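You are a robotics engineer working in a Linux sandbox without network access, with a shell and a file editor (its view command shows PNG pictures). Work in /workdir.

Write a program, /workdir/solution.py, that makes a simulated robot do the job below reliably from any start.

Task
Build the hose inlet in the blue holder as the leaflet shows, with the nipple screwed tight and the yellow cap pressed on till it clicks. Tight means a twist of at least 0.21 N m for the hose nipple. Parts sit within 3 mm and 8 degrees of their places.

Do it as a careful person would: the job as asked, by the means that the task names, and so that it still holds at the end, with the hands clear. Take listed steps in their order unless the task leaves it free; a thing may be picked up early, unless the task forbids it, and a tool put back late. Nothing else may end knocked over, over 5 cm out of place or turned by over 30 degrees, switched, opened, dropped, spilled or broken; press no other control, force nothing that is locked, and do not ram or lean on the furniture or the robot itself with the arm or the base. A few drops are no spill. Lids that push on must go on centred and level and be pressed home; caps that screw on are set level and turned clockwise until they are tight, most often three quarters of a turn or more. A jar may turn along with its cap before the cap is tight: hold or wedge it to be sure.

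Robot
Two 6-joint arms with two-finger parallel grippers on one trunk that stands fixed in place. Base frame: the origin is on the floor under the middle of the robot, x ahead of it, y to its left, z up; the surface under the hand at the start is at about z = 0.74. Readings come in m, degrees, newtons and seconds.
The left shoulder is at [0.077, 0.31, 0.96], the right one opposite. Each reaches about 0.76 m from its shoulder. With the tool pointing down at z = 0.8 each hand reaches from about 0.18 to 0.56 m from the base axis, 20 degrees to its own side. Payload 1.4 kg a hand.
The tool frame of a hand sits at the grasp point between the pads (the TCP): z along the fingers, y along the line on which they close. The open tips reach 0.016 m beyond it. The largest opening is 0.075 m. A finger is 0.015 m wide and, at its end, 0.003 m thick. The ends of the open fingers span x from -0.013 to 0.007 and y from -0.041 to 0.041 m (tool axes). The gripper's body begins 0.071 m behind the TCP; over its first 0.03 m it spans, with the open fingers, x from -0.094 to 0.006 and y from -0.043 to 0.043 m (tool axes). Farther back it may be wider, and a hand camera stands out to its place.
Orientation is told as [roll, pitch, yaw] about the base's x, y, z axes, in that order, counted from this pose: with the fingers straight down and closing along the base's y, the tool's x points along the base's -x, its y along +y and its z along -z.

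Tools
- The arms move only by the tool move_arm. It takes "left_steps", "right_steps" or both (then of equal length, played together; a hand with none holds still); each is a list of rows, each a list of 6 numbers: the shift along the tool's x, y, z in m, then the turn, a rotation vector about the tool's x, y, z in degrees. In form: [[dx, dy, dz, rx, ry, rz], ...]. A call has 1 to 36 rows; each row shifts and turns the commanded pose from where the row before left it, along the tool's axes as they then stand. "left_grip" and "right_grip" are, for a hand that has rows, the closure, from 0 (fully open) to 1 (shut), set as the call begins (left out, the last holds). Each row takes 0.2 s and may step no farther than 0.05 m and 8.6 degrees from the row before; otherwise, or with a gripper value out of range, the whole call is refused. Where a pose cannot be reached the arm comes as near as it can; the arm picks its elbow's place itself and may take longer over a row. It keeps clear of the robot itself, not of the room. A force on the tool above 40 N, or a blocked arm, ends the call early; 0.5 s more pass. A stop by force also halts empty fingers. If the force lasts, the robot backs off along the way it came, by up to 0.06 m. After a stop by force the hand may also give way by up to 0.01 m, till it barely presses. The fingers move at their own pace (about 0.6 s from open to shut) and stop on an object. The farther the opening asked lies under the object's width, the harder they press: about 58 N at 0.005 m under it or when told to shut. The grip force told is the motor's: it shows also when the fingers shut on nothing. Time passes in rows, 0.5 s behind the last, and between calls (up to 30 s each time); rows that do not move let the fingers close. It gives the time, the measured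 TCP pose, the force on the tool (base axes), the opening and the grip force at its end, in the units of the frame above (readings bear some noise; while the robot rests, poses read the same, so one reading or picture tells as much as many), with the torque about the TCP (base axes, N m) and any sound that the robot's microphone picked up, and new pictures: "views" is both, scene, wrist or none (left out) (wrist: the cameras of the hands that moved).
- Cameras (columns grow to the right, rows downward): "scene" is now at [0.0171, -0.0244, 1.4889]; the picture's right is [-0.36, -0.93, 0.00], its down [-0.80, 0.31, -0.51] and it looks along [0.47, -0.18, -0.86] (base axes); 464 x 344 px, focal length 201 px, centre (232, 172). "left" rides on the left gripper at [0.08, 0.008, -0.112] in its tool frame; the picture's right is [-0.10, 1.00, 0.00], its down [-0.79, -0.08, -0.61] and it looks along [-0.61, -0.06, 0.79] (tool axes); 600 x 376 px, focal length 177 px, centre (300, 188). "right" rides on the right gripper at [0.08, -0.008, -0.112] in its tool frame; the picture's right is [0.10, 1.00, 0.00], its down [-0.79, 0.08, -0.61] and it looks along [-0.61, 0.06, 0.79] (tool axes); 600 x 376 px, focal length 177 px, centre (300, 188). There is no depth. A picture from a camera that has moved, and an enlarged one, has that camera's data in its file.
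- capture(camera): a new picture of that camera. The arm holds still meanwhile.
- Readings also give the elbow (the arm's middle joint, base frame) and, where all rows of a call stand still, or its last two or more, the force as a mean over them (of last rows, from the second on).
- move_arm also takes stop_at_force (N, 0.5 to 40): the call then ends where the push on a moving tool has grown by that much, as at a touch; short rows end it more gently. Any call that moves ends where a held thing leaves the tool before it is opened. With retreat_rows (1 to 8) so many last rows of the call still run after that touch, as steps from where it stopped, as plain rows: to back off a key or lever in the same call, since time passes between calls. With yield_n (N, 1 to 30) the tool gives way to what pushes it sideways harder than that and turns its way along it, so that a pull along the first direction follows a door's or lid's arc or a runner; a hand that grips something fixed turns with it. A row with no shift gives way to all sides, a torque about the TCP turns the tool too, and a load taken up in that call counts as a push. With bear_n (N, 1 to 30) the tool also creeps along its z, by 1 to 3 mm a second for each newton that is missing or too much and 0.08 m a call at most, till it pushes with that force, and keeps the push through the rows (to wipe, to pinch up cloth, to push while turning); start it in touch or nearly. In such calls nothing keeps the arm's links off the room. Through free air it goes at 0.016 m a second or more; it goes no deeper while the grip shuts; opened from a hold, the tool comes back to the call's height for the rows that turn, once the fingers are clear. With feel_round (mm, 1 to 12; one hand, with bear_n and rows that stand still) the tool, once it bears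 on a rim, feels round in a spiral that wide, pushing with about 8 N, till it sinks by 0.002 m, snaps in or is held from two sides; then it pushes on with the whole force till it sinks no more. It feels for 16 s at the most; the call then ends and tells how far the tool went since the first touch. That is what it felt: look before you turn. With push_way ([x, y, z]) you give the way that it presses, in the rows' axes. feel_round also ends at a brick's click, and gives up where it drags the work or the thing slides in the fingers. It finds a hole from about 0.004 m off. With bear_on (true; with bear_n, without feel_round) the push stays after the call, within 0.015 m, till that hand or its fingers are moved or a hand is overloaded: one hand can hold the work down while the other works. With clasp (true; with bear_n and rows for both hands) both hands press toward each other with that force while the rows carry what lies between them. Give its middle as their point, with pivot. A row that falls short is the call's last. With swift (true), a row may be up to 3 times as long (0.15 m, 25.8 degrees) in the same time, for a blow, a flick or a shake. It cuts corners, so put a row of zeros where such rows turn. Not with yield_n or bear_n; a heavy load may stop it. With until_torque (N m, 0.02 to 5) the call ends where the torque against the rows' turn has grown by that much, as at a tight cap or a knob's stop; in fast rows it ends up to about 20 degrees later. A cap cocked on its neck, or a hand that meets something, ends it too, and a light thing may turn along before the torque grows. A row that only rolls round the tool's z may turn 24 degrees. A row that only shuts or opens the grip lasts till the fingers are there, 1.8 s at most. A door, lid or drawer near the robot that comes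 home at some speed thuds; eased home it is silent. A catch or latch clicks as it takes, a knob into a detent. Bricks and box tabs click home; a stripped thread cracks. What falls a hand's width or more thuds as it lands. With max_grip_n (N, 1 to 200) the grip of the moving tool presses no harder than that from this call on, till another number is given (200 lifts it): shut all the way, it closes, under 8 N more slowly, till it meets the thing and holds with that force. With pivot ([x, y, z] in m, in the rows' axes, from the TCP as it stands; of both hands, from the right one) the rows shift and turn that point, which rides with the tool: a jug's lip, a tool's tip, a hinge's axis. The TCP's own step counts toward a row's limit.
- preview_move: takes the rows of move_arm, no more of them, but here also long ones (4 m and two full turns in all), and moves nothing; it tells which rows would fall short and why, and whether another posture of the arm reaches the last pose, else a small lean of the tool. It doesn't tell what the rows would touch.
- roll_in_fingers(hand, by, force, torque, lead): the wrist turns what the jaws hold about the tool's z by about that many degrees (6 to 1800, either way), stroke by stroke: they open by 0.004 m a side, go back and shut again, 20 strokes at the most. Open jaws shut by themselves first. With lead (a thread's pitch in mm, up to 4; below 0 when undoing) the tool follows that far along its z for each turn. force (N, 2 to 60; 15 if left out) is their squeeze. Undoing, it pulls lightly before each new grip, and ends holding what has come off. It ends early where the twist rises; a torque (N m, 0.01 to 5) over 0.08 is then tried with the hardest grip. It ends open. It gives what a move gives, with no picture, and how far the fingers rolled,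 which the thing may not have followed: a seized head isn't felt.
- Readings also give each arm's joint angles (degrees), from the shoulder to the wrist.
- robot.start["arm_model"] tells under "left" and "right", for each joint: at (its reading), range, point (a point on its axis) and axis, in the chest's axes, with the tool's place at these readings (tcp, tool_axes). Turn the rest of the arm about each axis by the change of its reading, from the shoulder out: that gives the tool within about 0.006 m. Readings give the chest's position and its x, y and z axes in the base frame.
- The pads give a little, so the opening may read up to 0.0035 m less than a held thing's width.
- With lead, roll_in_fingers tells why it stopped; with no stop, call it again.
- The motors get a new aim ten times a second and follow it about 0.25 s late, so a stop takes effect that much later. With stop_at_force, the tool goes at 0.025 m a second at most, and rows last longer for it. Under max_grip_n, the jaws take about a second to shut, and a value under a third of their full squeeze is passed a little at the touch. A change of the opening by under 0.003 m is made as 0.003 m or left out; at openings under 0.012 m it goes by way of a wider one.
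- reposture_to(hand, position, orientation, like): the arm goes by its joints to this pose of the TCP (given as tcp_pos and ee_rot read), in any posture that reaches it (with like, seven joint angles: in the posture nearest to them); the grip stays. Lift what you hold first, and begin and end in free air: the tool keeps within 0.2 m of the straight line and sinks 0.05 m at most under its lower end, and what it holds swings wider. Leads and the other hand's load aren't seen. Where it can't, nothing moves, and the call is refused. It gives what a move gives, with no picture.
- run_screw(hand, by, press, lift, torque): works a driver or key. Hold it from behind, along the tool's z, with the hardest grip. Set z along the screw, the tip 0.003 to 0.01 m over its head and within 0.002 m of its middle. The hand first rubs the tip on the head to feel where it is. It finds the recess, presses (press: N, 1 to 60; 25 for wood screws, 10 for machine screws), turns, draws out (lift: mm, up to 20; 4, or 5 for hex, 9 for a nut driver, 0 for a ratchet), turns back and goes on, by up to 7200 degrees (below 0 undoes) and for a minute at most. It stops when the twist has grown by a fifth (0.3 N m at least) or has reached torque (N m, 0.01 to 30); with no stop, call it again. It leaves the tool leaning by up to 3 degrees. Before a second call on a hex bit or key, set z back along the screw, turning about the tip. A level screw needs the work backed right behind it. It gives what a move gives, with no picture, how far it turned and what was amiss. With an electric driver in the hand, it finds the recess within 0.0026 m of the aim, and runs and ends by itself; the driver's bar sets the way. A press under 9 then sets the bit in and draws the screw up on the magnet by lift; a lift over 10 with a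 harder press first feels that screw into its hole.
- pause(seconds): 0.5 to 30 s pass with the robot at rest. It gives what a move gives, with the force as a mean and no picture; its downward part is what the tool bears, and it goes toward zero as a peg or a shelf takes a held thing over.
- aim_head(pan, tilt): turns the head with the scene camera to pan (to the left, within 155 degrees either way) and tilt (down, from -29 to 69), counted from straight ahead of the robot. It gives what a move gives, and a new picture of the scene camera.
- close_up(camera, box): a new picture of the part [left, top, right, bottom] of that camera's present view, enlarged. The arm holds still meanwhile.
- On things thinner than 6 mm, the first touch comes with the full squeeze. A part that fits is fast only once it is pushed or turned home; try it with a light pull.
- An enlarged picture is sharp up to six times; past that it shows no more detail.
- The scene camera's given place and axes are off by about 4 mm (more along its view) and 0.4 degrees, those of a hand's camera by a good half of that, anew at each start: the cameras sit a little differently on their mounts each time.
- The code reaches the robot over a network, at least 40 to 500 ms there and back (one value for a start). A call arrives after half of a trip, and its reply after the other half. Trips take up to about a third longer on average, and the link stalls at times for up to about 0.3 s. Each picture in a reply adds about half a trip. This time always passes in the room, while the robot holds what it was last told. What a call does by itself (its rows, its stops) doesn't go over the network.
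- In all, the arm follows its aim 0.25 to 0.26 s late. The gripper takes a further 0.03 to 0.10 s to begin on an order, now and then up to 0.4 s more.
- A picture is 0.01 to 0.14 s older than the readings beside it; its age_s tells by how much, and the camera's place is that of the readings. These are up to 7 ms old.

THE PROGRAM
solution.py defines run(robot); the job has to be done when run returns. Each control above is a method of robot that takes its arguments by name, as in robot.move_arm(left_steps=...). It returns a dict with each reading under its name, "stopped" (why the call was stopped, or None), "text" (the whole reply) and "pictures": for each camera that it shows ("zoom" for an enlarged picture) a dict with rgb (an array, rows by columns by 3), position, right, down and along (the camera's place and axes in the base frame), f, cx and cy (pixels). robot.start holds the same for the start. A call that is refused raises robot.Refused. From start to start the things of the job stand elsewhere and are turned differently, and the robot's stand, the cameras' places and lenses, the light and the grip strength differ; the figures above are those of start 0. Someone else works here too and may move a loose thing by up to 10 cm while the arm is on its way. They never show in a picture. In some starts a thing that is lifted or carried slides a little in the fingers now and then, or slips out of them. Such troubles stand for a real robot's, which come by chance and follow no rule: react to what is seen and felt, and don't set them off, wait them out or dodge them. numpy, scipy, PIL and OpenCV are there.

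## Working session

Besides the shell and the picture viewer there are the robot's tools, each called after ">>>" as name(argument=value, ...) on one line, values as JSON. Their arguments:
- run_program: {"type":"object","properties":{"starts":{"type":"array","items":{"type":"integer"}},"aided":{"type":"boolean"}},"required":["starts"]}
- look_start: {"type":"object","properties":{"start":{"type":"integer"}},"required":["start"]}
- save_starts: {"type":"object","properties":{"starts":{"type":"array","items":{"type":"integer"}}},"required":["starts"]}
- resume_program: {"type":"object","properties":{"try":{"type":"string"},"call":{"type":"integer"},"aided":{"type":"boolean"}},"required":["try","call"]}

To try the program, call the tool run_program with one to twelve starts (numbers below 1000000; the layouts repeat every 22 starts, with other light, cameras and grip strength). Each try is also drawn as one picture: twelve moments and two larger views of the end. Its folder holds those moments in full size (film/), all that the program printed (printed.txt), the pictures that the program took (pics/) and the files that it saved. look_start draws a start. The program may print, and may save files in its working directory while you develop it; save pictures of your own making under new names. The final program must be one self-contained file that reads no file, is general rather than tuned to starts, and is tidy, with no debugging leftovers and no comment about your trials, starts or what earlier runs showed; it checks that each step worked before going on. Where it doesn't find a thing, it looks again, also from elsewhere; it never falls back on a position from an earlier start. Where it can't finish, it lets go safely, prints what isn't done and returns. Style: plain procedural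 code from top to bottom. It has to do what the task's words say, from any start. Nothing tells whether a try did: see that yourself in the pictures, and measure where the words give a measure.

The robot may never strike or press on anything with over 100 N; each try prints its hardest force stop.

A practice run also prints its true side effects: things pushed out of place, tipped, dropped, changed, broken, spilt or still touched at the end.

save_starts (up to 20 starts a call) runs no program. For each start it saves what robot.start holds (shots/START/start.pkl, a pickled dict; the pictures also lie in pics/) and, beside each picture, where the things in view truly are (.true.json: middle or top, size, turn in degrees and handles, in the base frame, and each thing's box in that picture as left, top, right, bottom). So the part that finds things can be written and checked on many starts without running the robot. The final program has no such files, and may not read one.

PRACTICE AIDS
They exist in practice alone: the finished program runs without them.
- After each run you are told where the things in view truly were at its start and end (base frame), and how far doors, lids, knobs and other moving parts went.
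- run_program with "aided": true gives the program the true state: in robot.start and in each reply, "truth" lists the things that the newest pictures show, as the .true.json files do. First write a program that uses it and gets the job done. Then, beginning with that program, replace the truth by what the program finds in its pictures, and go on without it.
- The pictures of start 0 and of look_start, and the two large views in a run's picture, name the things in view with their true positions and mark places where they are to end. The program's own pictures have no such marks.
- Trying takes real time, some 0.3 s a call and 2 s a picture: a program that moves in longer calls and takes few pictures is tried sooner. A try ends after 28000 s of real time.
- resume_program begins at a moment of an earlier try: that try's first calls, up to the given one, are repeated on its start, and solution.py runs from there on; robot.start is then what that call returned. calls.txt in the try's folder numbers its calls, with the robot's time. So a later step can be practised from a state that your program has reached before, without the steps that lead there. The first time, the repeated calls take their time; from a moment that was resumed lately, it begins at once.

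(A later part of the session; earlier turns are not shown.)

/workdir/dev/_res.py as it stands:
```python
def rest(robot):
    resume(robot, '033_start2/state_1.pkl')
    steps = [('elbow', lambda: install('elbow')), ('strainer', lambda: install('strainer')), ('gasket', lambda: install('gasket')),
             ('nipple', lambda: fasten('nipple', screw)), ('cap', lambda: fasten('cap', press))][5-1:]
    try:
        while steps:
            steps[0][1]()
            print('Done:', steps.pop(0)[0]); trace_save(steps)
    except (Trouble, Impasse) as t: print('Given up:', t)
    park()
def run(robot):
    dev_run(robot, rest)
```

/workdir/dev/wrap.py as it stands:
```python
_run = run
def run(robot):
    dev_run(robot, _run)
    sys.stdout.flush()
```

```bash
cd /workdir; for r in runs/035_*; do echo == $r; grep -n "Trying\|Done\|Given\|!!\|plan\|cpu\|Error\|tightened\|Letting" $r/printed.txt | cut -c1-170; done
```

```text
== runs/035_start0
21:  plan elbow cost 1.2 st 1/2 rank 0 slant 15 from [ 0.301 -0.144  0.783] tilt 15 to [ 0.5   -0.054  0.805] tilt 15
43:Done: elbow into the holder
45:  plan strainer cost 1.0 st 1/2 rank 0 slant 20 from [ 0.516 -0.159  0.767] tilt 20 to [ 0.501 -0.052  0.821] tilt 20
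67:Done: strainer into the elbow
69:  plan gasket cost 2.7 st 1/2 rank 0 slant 30 from [0.453 0.174 0.774] tilt 30 to [ 0.499 -0.049  0.82 ] tilt 30
107:Done: gasket onto the strainer
109:  plan nipple cost 8.0 st 2/77 rank 1 slant -50 from [ 0.44  -0.06   0.759] tilt 39 to [ 0.362 -0.186  0.788] tilt 50
118:  plan nipple cost 1.0 st 1/2 rank 0 slant 20 from [ 0.36  -0.185  0.78 ] tilt 20 to [ 0.498 -0.053  0.84 ] tilt 20
248:The nipple is tightened to about 0.39 N m.
253:Done: nipple screwed tight
255:  plan cap cost 2.5 st 1/2 rank 0 slant 30 from [0.521 0.048 0.762] tilt 30 to [ 0.497 -0.047  0.852] tilt 30
291:  c526 move_arm !!  ['heard: snap']
297:Done: cap pressed on
299:cpu 53.6
== runs/035_start1
21:  plan elbow cost 0.6 st 1/2 rank 0 slant 15 from [ 0.424 -0.135  0.785] tilt 15 to [ 0.446 -0.001  0.805] tilt 15
43:Done: elbow into the holder
45:  plan strainer cost 1.0 st 1/2 rank 0 slant 20 from [0.517 0.078 0.766] tilt 20 to [0.449 0.001 0.821] tilt 20
48:Trying again: the strainer is not where it was
56:  plan strainer cost 1.7 st 1/2 rank 0 slant 25 from [ 0.529 -0.002  0.769] tilt 25 to [ 0.449 -0.002  0.821] tilt 25
90:Done: strainer into the elbow
92:  plan gasket cost 1.1 st 1/2 rank 0 slant 15 from [0.452 0.224 0.775] tilt 15 to [0.449 0.    0.821] tilt 15
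122:Done: gasket onto the strainer
124:  plan nipple cost 11.6 st 37/77 rank 1 slant 120 from [0.598 0.1   0.759] tilt 32 to [ 0.32  -0.068  0.761] tilt 30
133:  plan nipple cost 6.2 st 27/77 rank 0 slant -45 from [ 0.324 -0.075  0.761] tilt 44 to [ 0.323 -0.065  0.78 ] tilt 45
142:  plan nipple cost 0.6 st 1/2 rank 0 slant 15 from [ 0.322 -0.067  0.781] tilt 15 to [ 0.447 -0.003  0.84 ] tilt 15
262:The nipple is tightened to about 0.39 N m.
267:Done: nipple screwed tight
269:  plan cap cost 0.7 st 1/2 rank 0 slant 15 from [0.33  0.034 0.763] tilt 15 to [ 0.447 -0.003  0.853] tilt 15
316:  c569 move_arm !!  ['heard: snap']
322:Done: cap pressed on
324:cpu 74.4
== runs/035_start3
21:  plan elbow cost 5.3 st 1/38 rank 0 slant 40 from [ 0.657 -0.139  0.782] tilt 40 to [ 0.547 -0.095  0.803] tilt 40
46:Done: elbow into the holder
48:  plan strainer cost 1.3 st 1/2 rank 0 slant 20 from [ 0.469 -0.11   0.767] tilt 20 to [ 0.551 -0.101  0.821] tilt 20
74:Done: strainer into the elbow
76:  plan gasket cost 2.0 st 1/2 rank 0 slant 25 from [0.44  0.069 0.775] tilt 25 to [ 0.55  -0.103  0.821] tilt 25
102:Done: gasket onto the strainer
104:Trying again: there is no way to take the nipple
110:Trying again: there is no way to take the nipple
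116:Trying again: there is no way to take the nipple
122:Trying again: there is no way to take the nipple
128:Trying again: there is no way to take the nipple
134:Trying again: there is no way to take the nipple
140:Trying again: there is no way to take the nipple
146:Trying again: there is no way to take the nipple
152:Trying again: there is no way to take the nipple
158:Trying again: there is no way to take the nipple
164:Trying again: there is no way to take the nipple
170:Trying again: there is no way to take the nipple
176:Trying again: there is no way to take the nipple
182:Trying again: there is no way to take the nipple
188:Trying again: there is no way to take the nipple
194:Trying again: there is no way to take the nipple
195:Given up: the nipple could not be put in
197:cpu 180.5
== runs/035_start4
21:  plan elbow cost 1.1 st 1/2 rank 0 slant 20 from [ 0.498 -0.054  0.784] tilt 20 to [0.446 0.05  0.805] tilt 20
31:  plan elbow cost 1.9 st 1/2 rank 0 slant 25 from [ 0.572 -0.089  0.785] tilt 25 to [0.446 0.052 0.805] tilt 25
53:Done: elbow into the holder
55:  plan strainer cost 3.0 st 1/2 rank 0 slant 30 from [0.59  0.023 0.766] tilt 30 to [0.447 0.051 0.82 ] tilt 30
77:Done: strainer into the elbow
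79:  plan gasket cost 0.7 st 1/2 rank 0 slant 5 from [0.532 0.285 0.774] tilt 5 to [0.451 0.051 0.821] tilt 5
113:Done: gasket onto the strainer
115:  plan nipple cost 10.5 st 38/77 rank 1 slant 105 from [0.594 0.098 0.761] tilt 22 to [ 0.325 -0.009  0.762] tilt 15
124:  plan nipple cost 5.8 st 27/77 rank 0 slant -45 from [ 0.331 -0.009  0.762] tilt 45 to [ 0.324 -0.004  0.78 ] tilt 45
133:  plan nipple cost 0.2 st 1/2 rank 0 slant 5 from [ 0.318 -0.002  0.781] tilt 5 to [0.45  0.048 0.841] tilt 5
265:The nipple is tightened to about 0.44 N m.
270:Done: nipple screwed tight
272:  plan cap cost 0.6 st 1/2 rank 0 slant 15 from [0.527 0.103 0.763] tilt 15 to [0.448 0.052 0.854] tilt 15
307:  c575 move_arm !!  ['heard: snap']
313:Done: cap pressed on
315:cpu 69.1
```

```bash
cd /workdir; ls; ls runs | tail -20; wc -l src/*.py dev/*.py; cat dev/mk.sh dev/res.sh dev/pr.sh
```

```text
dev
mont.py
pics
runs
shots
solution.py
src
src_v1
start0
021_start0
021_start1
022_start0
023_start1
024_start19
024_start2
025_start2
026_start2
027_start2
028_start2
029_start2
030_start2
031_start2
032_start2
033_start2
034_start2
035_start0
035_start1
035_start3
035_start4
    89 src/10_geometry.py
    48 src/20_kinematics.py
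   109 src/30_shapes.py
   202 src/40_vision.py
   183 src/50_calibration.py
   125 src/55_finding.py
    57 src/58_clearance.py
   187 src/60_motion.py
   149 src/70_planning.py
   219 src/75_handling.py
   321 src/80_assembly.py
   146 src/85_fastening.py
    35 src/90_main.py
    12 dev/_res.py
    46 dev/base.py
    30 dev/common.py
    14 dev/drift.py
     9 dev/ed.py
    43 dev/exp1.py
    28 dev/exp10.py
    28 dev/exp11.py
    16 dev/exp12.py
    19 dev/exp13.py
    13 dev/exp14.py
    24 dev/exp15.py
    33 dev/exp16.py
    11 dev/exp2.py
    13 dev/exp3.py
    38 dev/exp4.py
    11 dev/exp5.py
    23 dev/exp6.py
    25 dev/exp7.py
    20 dev/exp8.py
    29 dev/exp9.py
    36 dev/fake.py
    35 dev/fit_finger.py
    48 dev/fit_holder.py
    37 dev/fit_holder2.py
    61 dev/fit_parts.py
    53 dev/ident.py
    40 dev/ident2.py
    17 dev/jl.py
   293 dev/k.py
    76 dev/kin.py
    15 dev/lag.py
    15 dev/mkmosaic.py
    14 dev/plantest.py
    10 dev/see.py
     8 dev/show.py
  1934 dev/sol.py
    20 dev/stiff.py
    64 dev/tools.py
   171 dev/vis.py
     4 dev/wrap.py
  5306 total
cd /workdir; cat src/*.py dev/tools.py > dev/sol.py; cat src/*.py dev/tools.py ${1:-dev/wrap.py} > solution.py; python -m pyflakes solution.py 2>/dev/null | head
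# usage: sh dev/res.sh RUN K   -> solution.py goes on from state K (steps left) of that run
cat > dev/_res.py <<EOT
def rest(robot):
    resume(robot, '$1/state_$2.pkl')
    steps = [('elbow', lambda: install('elbow')), ('strainer', lambda: install('strainer')), ('gasket', lambda: install('gasket')),
             ('nipple', lambda: fasten('nipple', screw)), ('cap', lambda: fasten('cap', press))][5-$2:]
    try:
        while steps:
            steps[0][1]()
            print('Done:', steps.pop(0)[0]); trace_save(steps)
    except (Trouble, Impasse) as t: print('Given up:', t)
    park()
def run(robot):
    dev_run(robot, rest)
EOT
sh dev/mk.sh dev/_res.py
cut -c1-${2:-170} /workdir/runs/$1/printed.txt | grep -v "holder \(left\|right\) q=\(0.[89]\|1\)"
```

```bash
cd /workdir; cat src/10_geometry.py src/20_kinematics.py src/30_shapes.py
```

```text
"""Builds the hose inlet: elbow, strainer, gasket, nipple and cap, in the leaflet's order.

The bolted-down holder serves as a calibration target for both arms and all cameras. Parts are
located by fitting their outlines to enlarged pictures. Poses are 4 x 4 matrices in metres;
angles are in degrees, and the dimensions of the parts in millimetres.
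"""
import cv2
import numpy as np
from numpy.linalg import inv, norm
from scipy.spatial import ConvexHull
from scipy.spatial.transform import Rotation

TABLE = 0.74
X, Y, Z = np.eye(3)
S = {}


class Trouble(Exception):
    """A step did not work."""


class Slip(Trouble):
    """A part has left the fingers."""


class Impasse(Exception):
    """Trying again would not help."""


# ---------------------------------------------------------------- poses

def shift(x=0.0, y=0.0, z=0.0):
    pose = np.eye(4)
    pose[:3, 3] = x, y, z
    return pose


def turn(axis, degrees):
    """Rotation about a unit axis; an array of angles gives an array of poses."""
    angle = np.radians(degrees)[..., None, None]
    cross = np.cross(np.eye(3), axis)
    pose = np.zeros(angle.shape[:-2] + (4, 4))
    pose[..., :3, :3] = np.eye(3) + np.sin(angle) * cross + (1 - np.cos(angle)) * cross @ cross
    pose[..., 3, 3] = 1
    return pose


def carry(pose, points):
    return np.asarray(points, float) @ np.swapaxes(pose[..., :3, :3], -1, -2) + (
        pose[:3, 3] if pose.ndim == 2 else pose[..., None, :3, 3])


def nudged(pose, change):
    """The pose shifted by change[:3] and turned about its own origin by change[3:] (radians)."""
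    moved = shift(*(pose[:3, 3] + change[:3]))
    moved[:3, :3] = cv2.Rodrigues(np.asarray(change[3:], float))[0] @ pose[:3, :3]
    return moved


def offset(pose, origin):
    """The change that nudges origin to pose."""
    rotation = Rotation.from_matrix(pose[:3, :3] @ origin[:3, :3].T)
    return np.r_[pose[:3, 3] - origin[:3, 3], rotation.as_rotvec()]


def spread(millimetres, degrees):
    return np.r_[np.ones(3) * millimetres / 1000, np.radians(np.ones(3) * degrees)]


def heading(vector):
    return np.degrees(np.arctan2(vector[..., 1], vector[..., 0]))


def angle_between(a, b):
    return np.degrees(np.arccos(np.clip(a @ b / norm(a) / norm(b), -1, 1)))


def wrapped(degrees, period=360):
    return (degrees + period / 2) % period - period / 2


DOWN = turn(Y, 180)


def hand_pose(position, yaw, tilt=0.0):
    """Fingers down, then tilted so that they point away from the hand's camera."""
    return shift(*position) @ turn(Z, yaw) @ turn(Y, -tilt) @ DOWN


# ---------------------------------------------------------------- arm geometry

SIDE = {'left': 1.0, 'right': -1.0}
LOWEST = np.array([-110.0, -25.0, 32.0, -80.0, 8.0, -118.0])
HIGHEST = np.array([110.0, 105.0, 160.0, 88.0, 172.0, 118.0])
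UPPER_ARM, FOREARM, FOREARM_BEND, WRIST = 0.264, 0.2523, 13.75, 0.0738
WRIST_TO_TCP = np.array([0.044, 0.0, 0.1664])


def shoulder(hand):
    return np.array([0.06, 0.3 * SIDE[hand], 0.96])


def tool_pose(hand, q):
    s = SIDE[hand]
    q = np.moveaxis(q, -1, 0)
    return (shift(*shoulder(hand)) @ turn(Z, -s * q[0]) @ shift(0.02) @ turn(Y, q[1])
            @ shift(z=UPPER_ARM) @ turn(Y, q[2] - FOREARM_BEND) @ shift(z=FOREARM)
            @ turn(Y, q[3] + FOREARM_BEND) @ shift(z=WRIST) @ turn(X, s * (90 - q[4]))
            @ turn(Z, -s * q[5]) @ shift(*WRIST_TO_TCP))


def joints_for(hand, pose):
    """Joint angles for one pose or many; out of reach, the arm stays short of full stretch, where it sways."""
    s = SIDE[hand]
    wrist = pose[..., :3, 3] - pose[..., :3, :3] @ WRIST_TO_TCP - shoulder(hand)
    azimuth = heading(wrist)
    local = turn(Z, -azimuth) @ pose
    pitch = np.arctan2(local[..., 0, 2], local[..., 2, 2]) % (2 * np.pi)
    lean = -np.degrees(np.arcsin(np.clip(local[..., 1, 2], -1, 1)))
    roll = heading((turn(X, -lean) @ turn(Y, -np.degrees(pitch)) @ local)[..., :3, 0])
    out = np.hypot(wrist[..., 0], wrist[..., 1]) - 0.02 - WRIST * np.sin(pitch)
    up = wrist[..., 2] - WRIST * np.cos(pitch)
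    cosine = (out ** 2 + up ** 2 - UPPER_ARM ** 2 - FOREARM ** 2) / (2 * UPPER_ARM * FOREARM)
    bend = np.maximum(np.arccos(np.clip(cosine, -1, 1)), np.radians(LOWEST[2] - FOREARM_BEND))
    lift = np.arctan2(out, up) - np.arctan2(FOREARM * np.sin(bend), UPPER_ARM + FOREARM * np.cos(bend))
    lift, bend, pitch = np.degrees(lift), np.degrees(bend) + FOREARM_BEND, np.degrees(pitch)
    return np.stack([-s * azimuth, lift, bend, pitch - lift - bend, 90 - s * lean, -s * roll], -1)


def leeway(hand, pose):
    """Degrees left to the nearest joint limit, with 2.5 mm of spare reach as one; below zero: out of reach."""
    q = read_joints(hand, pose)
    reach, most = ((UPPER_ARM + FOREARM) * np.cos(np.radians(bend - FOREARM_BEND) / 2)
                   for bend in (q[..., 2], LOWEST[2]))
    return np.minimum(np.minimum(q - LOWEST, HIGHEST - q).min(-1), (most - reach) / 0.0025)


# ---------------------------------------------------------------- shapes
# A solid is convex and given by its corners. A shape is a list of patches:
# (colour, solids whose common outline shows that colour, solids that may hide it).
# A part's frame lies in the middle of its foot, with z up as the part sits in the inlet.

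def turned(*profile, sides=36):
    angles = np.radians(np.arange(sides) * 360 / sides + 30)
    return np.vstack([np.c_[r * np.cos(angles), r * np.sin(angles), np.full(sides, z)]
                      for r, z in profile]) / 1000


def block(x, y, z, bevel=0.0):
    low, high = np.array([x, y, z], float).T
    signs = np.array([[i, j, k] for i in (-1, 1) for j in (-1, 1) for k in (-1, 1)])
    halves = [(high - low) / 2 - bevel * (1 - axis) for axis in np.eye(3)[:3 if bevel else 1]]
    return np.vstack([(low + high) / 2 + signs * half for half in halves]) / 1000


def finger_solids(gap):
    """Both fingers in the tool's frame."""
    solids = []
    for side in (-1, 1):
        rings = [np.array([[x, side * (y + 500 * gap), z] for x, y in (
            (front, inner), (front, outer), (back, inner), (back, inner + 1.5))]) / 1000
            for z, back, front, inner, outer in FINGER]
        solids += [np.vstack(pair) for pair in zip(rings, rings[1:])]
    return solids


# Sections of a finger: z, x of its back and its front, y of its inner and its outer face.
FINGER = np.array([(14.7, -4.1, 5.9, 0.0, 2.78), (10.7, -10.0, 5.9, 0.05, 3.57),
                   (-11.55, -28.6, 5.75, 0.66, 7.61), (-26.3, -42.0, 6.1, 1.76, 13.32),
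                   (-51.3, -61.2, 6.0, 2.06, 23.95), (-71.0, -90.0, 6.0, 2.5, 27.0)])
GRIPPER_BODY = block((-94, 8), (-55, 55), (-110, -64))

NEST = block((-20.63, 20.63), (-20.63, 20.63), (8, 32.08))
BOLT_PLACES = [np.array([x, y, 0]) / 1000 for x in (-46, 46) for y in (-29, 29)]
BOLTS = [turned((4.6, 8.9), (4.6, 12.3), sides=6) + place for place in BOLT_PLACES]
ALONG_OUTLET = shift(z=0.013) @ turn(Y, 90)

SOLIDS = {
    'holder': [block((-54.91, 54.91), (-37.84, 37.84), (0, 8))] + BOLTS
    + [carry(turn(Z, side), block((14, 20.63), (-20.63, 20.63), (8, 32.08))) for side in (0, 90, 180, 270)],
    'leaflet': [np.array([[x, y, z] for x in (-210, 210) for y, z in ((0, 0), (150, 265), (193, 0))]) / 1000],
    'board': [block((-82.5, 82.5), (-28, 28), (0, 10), 1), turned((6.5, 10), (6.5, 20))]
    + [turned((13.5, 10), (13.5, 14.5)) + [x, 0, 0] for x in (-0.055, 0.055)],
    'elbow': [block((-13, 13), (-13, 13), (0, 24), 1.5), turned((12.48, 23), (12.48, 41.05), (11.53, 42)),
              carry(ALONG_OUTLET, turned((9.17, 12), (9.17, 22))),
              carry(ALONG_OUTLET, turned((9.1, 21.6), (10.07, 22.6), (10.07, 37.4)))],
    'strainer': [turned((5.6, 0), (6.2, 1.2), (6.2, 12.7)), turned((9, 12.7), (9, 13.7))],
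    'gasket': [turned((9, 0), (9, 2.4))],
    'nipple': [turned((7.65, 0), (9.57, 1.9), (9.57, 11)),
               np.vstack([turned((15, 11.7), (15, 20.8), sides=6), turned((12.95, 10.5), (12.95, 22), sides=24)]),
               turned((6.33, 21), (6.33, 46.5), (5.2, 52))],
    'cap': [turned((10.9, 0), (10.9, 2.1)), turned((9.58, 2.1), (9.36, 20), (8.35, 21))]}

SHAPES = {
    'holder': [('grey', [block((-54.91, 54.91), (-37.84, 37.84), (4.76, 8), 1.53)], [NEST] + BOLTS),
               ('blue', [NEST], []),
               ('light', [block((-22.15, 22.15), (-34.63, -23.37), (8.35, 8.36))], [NEST])]
    + [('light', [turned((6.02, 8.89), sides=24) + place], [NEST, bolt]) for place, bolt in zip(BOLT_PLACES, BOLTS)],
    'leaflet': [('white', [SOLIDS['leaflet'][0][[0, 1, 3, 4]]], [])],
    'board': [('white', SOLIDS['board'][:1], [])],
    'elbow': [('yellow', SOLIDS['elbow'], [])],
    'strainer': [('grey', SOLIDS['strainer'], []), ('dark', [turned((5.27, 13.7))], []),
                 ('any', [turned((9, 13.7))], [])],
    'gasket': [('red', SOLIDS['gasket'], [])],
    'nipple': [('yellow', SOLIDS['nipple'], [])],
    'cap': [('yellow', SOLIDS['cap'], [])]}

# The ways in which a thing can rest on a level surface; the first is upright.
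LEANS = {'board': [np.eye(4)],
         'elbow': [np.eye(4), turn(X, 90), turn(X, -90), turn(Y, -90), turn(Y, 180)],
         'strainer': [np.eye(4), turn(Y, 180), turn(Y, 76.5)],
         'gasket': [np.eye(4)],
         'nipple': [np.eye(4), turn(Y, 90), turn(Y, 104)],
         'cap': [np.eye(4), turn(Y, 180), turn(Y, 94.5)]}


def tumbled(name):
    """The leans of a part that has come to rest against something."""
    if name == 'elbow':
        return [turn(Y, tilt) @ turn(Z, roll) for tilt in range(18, 180, 18)
                for roll in np.linspace(0, 360, int(18 * np.sin(np.radians(tilt))) + 1, endpoint=False)]
    return [turn(Y, tilt) for tilt in range(15, 91 if name == 'gasket' else 180, 15)]


def middle(name):
    corners = np.vstack(SOLIDS[name])
    return (corners.min(0) + corners.max(0)) / 2


def solids_at(name, pose):
    return [carry(pose, solid) for solid in SOLIDS[name]]


def resting(name, lean, place, yaws):
    """Poses of a thing that rests in that way with its middle above the place."""
    x, y, _ = carry(lean, middle(name))
    return shift(*place) @ turn(Z, yaws) @ shift(-x, -y, -np.vstack(solids_at(name, lean))[:, 2].min()) @ lean


def yaws_of(name, lean, step=15):
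    """The turns about the vertical that can be told apart."""
    if name in ('elbow', 'board') or abs(lean[2, 2]) < 0.999:
        return np.arange(0, 180 if name == 'board' else 360, step)
    return np.arange(0, 60 if name == 'nipple' else 1, step)
```

```bash
cd /workdir; cat src/40_vision.py src/50_calibration.py
```

```text
# ---------------------------------------------------------------- fitting outlines to pictures

# How far, in pixels, edges are looked for in the successive rounds of a fit.
WIDE, MEDIUM, NARROW = (24, 16, 10, 6, 4, 3), (12, 8, 5, 3, 3), (5, 4, 3, 3)


def pixels(view, points):
    """Pixel places of points given in the camera's frame."""
    return np.array([view['cx'], view['cy']]) + view['f'] * points[..., :2] / np.maximum(points[..., 2:], 1e-3)


def project(view, points):
    return pixels(view, carry(inv(view['eye']), points))


def on_plane(view, uv, height):
    flat = (np.asarray(uv, float) - [view['cx'], view['cy']]) / view['f']
    rays = np.concatenate([flat, np.ones_like(flat[..., :1])], -1) @ view['eye'][:3, :3].T
    origin = view['eye'][:3, 3]
    return origin + rays * (height - origin[2]) / np.minimum(rays[..., 2:], -1e-3)


def tone(colour, rgb):
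    """How much the pixels look like that colour rather than like its surroundings."""
    r, g, b = np.moveaxis(np.log(rgb + np.float32(10)), -1, 0)
    if colour == 'yellow':
        return np.clip(r - b, -0.3, 0.7)
    if colour == 'blue':
        return 1.5 * np.clip(b - (r + g) / 2, 0.15, 0.8)
    if colour == 'red':
        return np.clip(np.minimum(r - g, r - 2 * g + b), 0.0, 0.7)
    if colour == 'grey':
        return -1.5 * np.clip(g - r, 0.0, 0.5)
    if colour == 'white':
        return np.minimum(r, b)
    if colour == 'black':
        return -np.clip(g - r, 0.1, 0.5) - 0.5 * g
    if colour == 'dark':
        return -0.7 * np.maximum(r, np.maximum(g, b))
    return 0.23 * (r + g + b)


def hull(uv):
    corners = cv2.convexHull(uv.astype(np.float32), returnPoints=False).ravel()
    sides = np.roll(uv[corners], -1, 0) - uv[corners]
    lengths = np.maximum(norm(sides, axis=1), 1e-9)
    return corners, lengths, np.c_[sides[:, 1], -sides[:, 0]] / lengths[:, None]


def bounds(uv):
    """The half planes that enclose the points, as rows (normal, distance)."""
    corners, lengths, normals = hull(uv)
    return np.c_[normals, -(uv[corners] * normals).sum(1)][lengths > 0.05]


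def beyond(planes, uv):
    return (uv @ planes[:, :2].T + planes[:, 2]).max(1) if len(planes) else np.full(len(uv), np.inf)


def faces_away(view, solids, pose):
    """A flat patch shows only from above."""
    heights = solids[0][:, 2]
    return np.ptp(heights) < 1e-4 and carry(inv(pose), view['eye'][:3, 3])[2] < heights[0] + 0.015


def outline(view, shape, pose, covers):
    """For each patch, points along its visible outline: (colour, points, pixels, normals)."""
    size = np.array(view['rgb'].shape[1::-1])
    to_eye = inv(view['eye']) @ pose
    covers = [bounds(project(view, solid)) for solid in covers]
    for colour, solids, fronts in shape:
        if faces_away(view, solids, pose):
            continue
        flats = [pixels(view, carry(to_eye, solid)) for solid in solids]
        own = [bounds(uv) for uv in flats]
        hiding = covers + [bounds(pixels(view, carry(to_eye, solid))) for solid in fronts]
        for solid, uv, planes in zip(solids, flats, own):
            corners, lengths, normals = hull(uv)
            ends = np.cumsum(lengths)
            along = np.arange(1.0, min(ends[-1], 4000), np.clip(ends[-1] / 80, 2, 4))
            side = np.searchsorted(ends, along)
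            back = ((ends[side] - along) / lengths[side])[:, None]
            points = solid[corners[side]] * back + solid[np.roll(corners, -1)[side]] * (1 - back)
            places, normals = pixels(view, carry(to_eye, points)), normals[side]
            keep = ((places > 3) & (places < size - 3)).all(1)
            for other in own:
                if other is not planes:
                    keep &= beyond(other, places + 1.5 * normals) > 1
            for other in hiding:
                keep &= beyond(other, places) > 3
            if keep.any():
                yield colour, points[keep], places[keep], normals[keep]


def find_edges(image, colour, places, normals, reach):
    """Along each normal: where the colour ends, to a fraction of a pixel, and how clearly."""
    steps = np.arange(-reach - 4, reach + 5, dtype=float)
    profile = 0
    for aside in (-1.3, 0, 1.3):
        line = places + aside * normals[:, ::-1] * [-1, 1] - 0.5
        line = (line[:, None] + steps[:, None] * normals[:, None]).astype(np.float32)
        profile = profile + cv2.remap(image, line, None, cv2.INTER_LINEAR, borderMode=cv2.BORDER_REPLICATE) / 3
    level = np.log(profile + 10) if colour == 'any' else tone(colour, profile)
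    drop = (level[:, 2:-6] + level[:, 3:-5] - level[:, 5:-3] - level[:, 6:-2]) / 2
    if colour == 'any':
        drop = np.minimum(abs(drop).max(2), 0.3)
    best = np.argmax(drop * (1 - 0.4 * (steps[4:-4] / reach) ** 2), 1)
    rows = np.arange(len(places))
    window = profile[rows[:, None], best[:, None] + np.arange(1, 8)]
    contrast = window[:, -2:].mean(1) - window[:, :2].mean(1)
    slope = np.maximum(np.einsum('ijk,ik->ij', np.diff(window, axis=1), contrast), 0) ** 2 + 1e-9
    distance = steps[4:-4][best] + slope @ np.arange(-2.5, 3) / slope.sum(1)
    return distance, np.clip((drop[rows, best] - 0.08) / 0.15, 0, 1)


def doubt_about(pose, millimetres, degrees, frame=None):
    """The covariance of a pose that may be shifted along and turned about the axes of a frame."""
    frame = shift(*pose[:3, 3]) if frame is None else frame
    axes = frame[:3, :3]
    root = np.block([[axes, np.cross(axes.T, pose[:3, 3] - frame[:3, 3]).T], [np.zeros((3, 3)), axes]])
    root = root * spread(np.array(millimetres), np.array(degrees))
    return root @ root.T


def fit(view, shape, guess, doubt, covers=(), reaches=MEDIUM):
    """Fits the shape's pose to the picture's edges. doubt is the guess's covariance.

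    Returns the pose, the share of the outline that lies on edges, and the information matrix.
    """
    image = view['rgb'].astype(np.float32)
    to_eye = inv(view['eye'])
    prior = inv(doubt)
    pose = guess
    for reach in reaches:
        found = [(points, places, normals, *find_edges(image, colour, places, normals, reach))
                 for colour, points, places, normals in outline(view, shape, pose, covers)]
        if sum(len(patch[0]) for patch in found) < 12:
            return guess, 0.0, prior
        points, places, normals, distance, clear = map(np.concatenate, zip(*found))
        edge = (places * normals).sum(1) + distance
        for scale in (reach / 2, reach / 3, reach / 5):
            placed = carry(pose, points)
            seen = carry(to_eye, placed)
            miss = edge - (pixels(view, seen) * normals).sum(1)
            slope = np.c_[normals, -(normals * seen[:, :2]).sum(1) / seen[:, 2]]
            slope = slope * view['f'] / seen[:, 2:] @ to_eye[:3, :3]
            slope = np.c_[slope, np.cross(placed - pose[:3, 3], slope)]
            weight = clear / (1 + (miss / scale) ** 2) ** 2 / (2 * scale) ** 2
            information = slope.T @ (slope * weight[:, None])
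            pull = slope.T @ (weight * miss) - prior @ offset(pose, guess)
            pose = nudged(pose, np.linalg.solve(information + prior, pull))
    return pose, float(np.mean(clear * (abs(miss) < 1.5))), information


def paint(size, flats):
    picture = np.zeros(size, np.uint8)
    for uv in flats:
        corners = cv2.convexHull(np.clip(uv - 0.5, -3000, 3000).astype(np.float32))
        cv2.fillConvexPoly(picture, np.round(corners * 8).astype(np.int32), 1, shift=3)
    return picture


def colour_mask(view, colour, covers):
    """1 where the picture has the colour, 0 where it has not, and between them where it is covered."""
    low, high = {'yellow': (0.1, 0.45), 'blue': (0.45, 0.8), 'red': (0.2, 0.4), 'grey': (-0.55, -0.3),
                 'white': (0.6, 0.9), 'dark': (0.5, 0.8)}[colour]
    level = tone(colour, view['rgb'])
    if colour in ('white', 'dark'):
        level -= np.median(level[tone('grey', view['rgb']) <= np.percentile(tone('grey', view['rgb']), 20)])
    mask = np.clip((level - low) / (high - low), 0, 1)
    return np.where(paint(mask.shape, [project(view, solid) for solid in covers]), np.float32(0.4), mask)


def match(view, mask, solids, poses, radius, level=True):
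    """Slides the silhouette of each pose over the mask by up to radius, keeping its height or its distance.

    Returns (score, pose) pairs, best first; 1 means all of that colour inside and none around.
    """
    corners = np.vstack(solids)
    depth = carry(inv(view['eye']) @ poses[0], corners.mean(0))[2]
    scale = min(1.0, 45 * depth / (view['f'] * norm(np.ptp(corners, axis=0))))
    mask = cv2.resize(mask, None, fx=scale, fy=scale, interpolation=cv2.INTER_AREA)
    slide, half = int(min(radius * view['f'] / depth, 600) * scale) + 1, 50
    results = []
    for pose in poses:
        centre = carry(pose, corners.mean(0))
        anchor = project(view, centre) * scale
        inside = paint((2 * half, 2 * half), [project(view, carry(pose, solid)) * scale - anchor + half
                                              for solid in solids])
        around = cv2.dilate(inside, np.ones((7, 7), np.uint8)) - cv2.dilate(inside, np.ones((3, 3), np.uint8))
        kernel = (inside / max(inside.sum(), 1) - around / max(around.sum(), 1)).astype(np.float32)
        window = cv2.warpAffine(mask, np.c_[np.eye(2), half + slide - anchor], (2 * (half + slide),) * 2)
        _, score, _, place = cv2.minMaxLoc(cv2.matchTemplate(window, kernel, cv2.TM_CCORR))
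        uv = (anchor + place - slide) / scale
        if level:
            move = on_plane(view, uv, centre[2]) - centre
        else:
            move = view['eye'][:3, :2] @ (uv - anchor / scale) * depth / view['f']
        results.append((score, shift(*move) @ pose))
    return sorted(results, key=lambda result: -result[0])


# ---------------------------------------------------------------- calibration
# One Kalman filter holds the holder's place, the error of each camera's mount, a shift of each
# arm and, for each joint, a fixed error and a small one (play) that changes when the joint moves.

SLOT = {'holder': slice(0, 3), 'scene': slice(3, 9),
        'left mount': slice(9, 15), 'left shift': slice(15, 18),
        'left fixed': slice(18, 24), 'left play': slice(24, 30),
        'right mount': slice(30, 36), 'right shift': slice(36, 39),
        'right fixed': slice(39, 45), 'right play': slice(45, 51)}
STATES = 51
PLAY = np.array([0.13, 0.1, 0.12, 0.18, 0.18, 0.18])


def start_calibration(start):
    arm = np.r_[spread(2.5, 0.25), 0.003, 0.003, 0.003, 0.6, 0.6, 0.8, 3.0, 2.0, 2.0, PLAY]
    S['state'] = np.zeros(STATES)
    S['covariance'] = np.diag(np.r_[1.0, 1.0, 90.0, spread(5, 0.4), arm, arm] ** 2)
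    S['read'], S['joints'], S['gap'], S['mount'], S['aim'] = {}, {}, {}, {}, {}
    note(start)
    for hand in SIDE:
        S['mount'][hand] = inv(S['read'][hand]) @ told_eye(start['pictures'][hand])
        S['aim'][hand] = S['read'][hand]
        # The joints' errors turn the hand far more than they shift it: the arm's shift makes up for them.
        q = joints_for(hand, hand_pose((0.35, 0.3 * SIDE[hand], 0.9), 0))
        coupling = np.eye(STATES)
        coupling[SLOT[hand + ' shift'], SLOT[hand + ' fixed']] = (
            tool_pose(hand, q) - tool_pose(hand, q + np.eye(6)))[:, :3, 3].T
        S['covariance'] = coupling @ S['covariance'] @ coupling.T


def note(reply):
    """Keeps the readings of a reply."""
    S['reply'] = reply
    heard = ' '.join(line for line in reply['text'].split('\n') if line.startswith('heard'))
    S['clicked'] = 'cap' in S['built'] and (S['clicked'] or 'snap' in heard or 'click' in heard)
    for hand in SIDE:
        q = np.delete(reply[hand + '_joint angles'], 2)
        kept = np.ones(STATES)
        kept[SLOT[hand + ' play']] = np.exp(-np.maximum(abs(q - S['joints'].get(hand, q)) - 0.1, 0) / 8)
        S['state'] *= kept
        S['covariance'] *= np.outer(kept, kept)
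        play = SLOT[hand + ' play']
        S['covariance'][play, play] += np.diag(PLAY ** 2 * (1 - kept[play] ** 2))
        roll, pitch, yaw = reply[hand + '_ee_rot']
        S['read'][hand] = shift(*reply[hand + '_tcp_pos']) @ turn(Z, yaw) @ turn(Y, pitch) @ turn(X, roll) @ DOWN
        S['joints'][hand] = q
        S['gap'][hand] = reply[hand + '_finger_gap']
    return reply


def told_eye(picture):
    eye = shift(*picture['position'])
    eye[:3, :3] = Rotation.from_matrix(np.array([picture[k] for k in ('right', 'down', 'along')]).T).as_matrix()
    return eye


def joint_error(hand, state=None):
    state = S['state'] if state is None else state
    return state[SLOT[hand + ' fixed']] + state[SLOT[hand + ' play']]


def arm_shift(hand, state=None):
    return shift(*(S['state'] if state is None else state)[SLOT[hand + ' shift']])


def true_tool(hand, state=None):
    q = S['joints'][hand]
    moved = arm_shift(hand, state) @ tool_pose(hand, q + joint_error(hand, state))
    return moved @ inv(tool_pose(hand, q)) @ S['read'][hand]


def read_joints(hand, pose):
    """What the motors read when the tool truly has this pose."""
    return joints_for(hand, inv(arm_shift(hand)) @ pose) - joint_error(hand)


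def true_mount(hand, state=None):
    return nudged(S['mount'][hand], (S['state'] if state is None else state)[SLOT[hand + ' mount']])


def true_eye(camera, state=None):
    if camera == 'scene':
        return nudged(S['head'], (S['state'] if state is None else state)[SLOT['scene']])
    return true_tool(camera, state) @ true_mount(camera, state)


def holder_pose(state=None):
    x, y, yaw = (S['state'] if state is None else state)[SLOT['holder']]
    return shift(x, y, TABLE) @ turn(Z, yaw)


def learn(mismatch, information, floor):
    """Updates the filter so that mismatch(state), a measured pose against its model, vanishes."""
    noise = inv(information + 1e-3 * np.eye(6)) + np.diag(floor ** 2)
    before, covariance = S['state'], S['covariance']
    state = before
    for _ in range(2):
        miss = mismatch(state)
        slope = np.array([mismatch(state + 1e-5 * axis) - miss for axis in np.eye(STATES)]).T / 1e-5
        gain = covariance @ slope.T @ inv(slope @ covariance @ slope.T + noise)
        state = before - gain @ (miss + slope @ (before - state))
    keep = np.eye(STATES) - gain @ slope
    S['state'], S['covariance'] = state, keep @ covariance @ keep.T + gain @ noise @ gain.T


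# ---------------------------------------------------------------- looking

def look(camera, point, width):
    """An enlarged picture that shows about width metres around the point."""
    lens = dict(S['lens'][camera], eye=true_eye(camera))
    size = np.array(lens['rgb'].shape[1::-1])
    depth = max(carry(inv(lens['eye']), point)[2], 0.03)
    box = size * np.clip(lens['f'] * width / depth / size[1], 1 / 6, 1)
    corner = np.clip(project(lens, point) - box / 2, 0, size - box)
    reply = S['robot'].close_up(camera=camera, box=[int(round(v)) for v in np.r_[corner, corner + box]])
    view = dict(reply['pictures']['zoom'], camera=camera)
    if camera != 'scene':
        S['read'][camera] = told_eye(view) @ inv(S['mount'][camera])
    view['eye'] = true_eye(camera)
    return view


def hand_solids(hand, but=None):
    """What of the hand, and in it, may hide things from a camera."""
    solids = finger_solids(S['gap'][hand]) + [GRIPPER_BODY]
    if hand in S['held'] and S['held'][hand][0] != but:
        name, pose = S['held'][hand]
        solids += solids_at(name, pose)
    return [carry(true_tool(hand), solid) for solid in solids]


def everything():
    """The poses of all things that are known and not in a hand."""
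    built = {name: holder_pose() @ pose for name, pose in S['built'].items()}
    return {'holder': holder_pose(), **built, **S['things']}


def covers_for(view, name, pose, skip=()):
    """The solids that may hide a thing with this pose from the camera, or blur its outline."""
    covers = [] if view['camera'] == 'scene' else hand_solids(view['camera'], name)
    point, bottom = carry(pose, middle(name)), np.vstack(solids_at(name, pose))[:, 2].min()
    sight = (point - view['eye'][:3, 3]) * [1, 1, 0]
    for other, place in everything().items():
        alike = SHAPES[other][0][0] == SHAPES[name][0][0]
        for solid in solids_at(other, place) if other != name and other not in skip else []:
            in_front = (solid.mean(0) - point) @ sight < 0 and solid[:, 2].max() > bottom + 0.002
            if (alike or in_front) and carry(inv(view['eye']), solid)[:, 2].min() > 0.02:
                covers.append(solid)
    return covers


def sight_holder(camera, rough=False):
    """Corrects the calibration by a picture of the holder; tells whether it was seen."""
    guess = holder_pose()
    view = look(camera, carry(guess, [0, 0, 0.015]), 0.17 if rough else 0.125)
    covers = [] if camera == 'scene' else hand_solids(camera)
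    covers += [solid for name, pose in S['built'].items() for solid in solids_at(name, guess @ pose)]
    if rough:
        guess = match(view, colour_mask(view, 'blue', covers), [NEST], [guess], 0.05)[0][1]
    reaches = WIDE if rough else MEDIUM
    pose, quality, information = fit(view, SHAPES['holder'], guess, doubt_about(guess, 10, 5), covers, reaches)
    trace('holder', view, SHAPES['holder'], pose, covers, quality, offset(pose, holder_pose()))
    if quality < 0.6:
        return not rough and sight_holder(camera, rough=True)
    seen = inv(view['eye']) @ pose
    learn(lambda state: offset(true_eye(camera, state) @ seen, holder_pose(state)), information, spread(0.1, 0.06))
    return True


def sight_fingers(hand):
    """Finds where the hand's camera sits by the outline of the open fingers."""
    view = look(hand, carry(true_tool(hand), [0, 0, -0.008]), 0.1)
    view['eye'] = true_mount(hand)
    shape = [('black', finger_solids(S['gap'][hand]), [block((-95, 20), (-90, 90), (-120, -50))])]
    pose, quality, information = fit(view, shape, np.eye(4), doubt_about(np.eye(4), 3, 0.3), (), WIDE)
    trace('fingers', view, shape, pose, (), quality, offset(pose, np.eye(4)))
    if quality < 0.7:
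        return False
    seen = inv(view['eye']) @ pose
    learn(lambda state: offset(true_mount(hand, state) @ seen, np.eye(4)), information, spread(0.15, 0.15))
    return True
```

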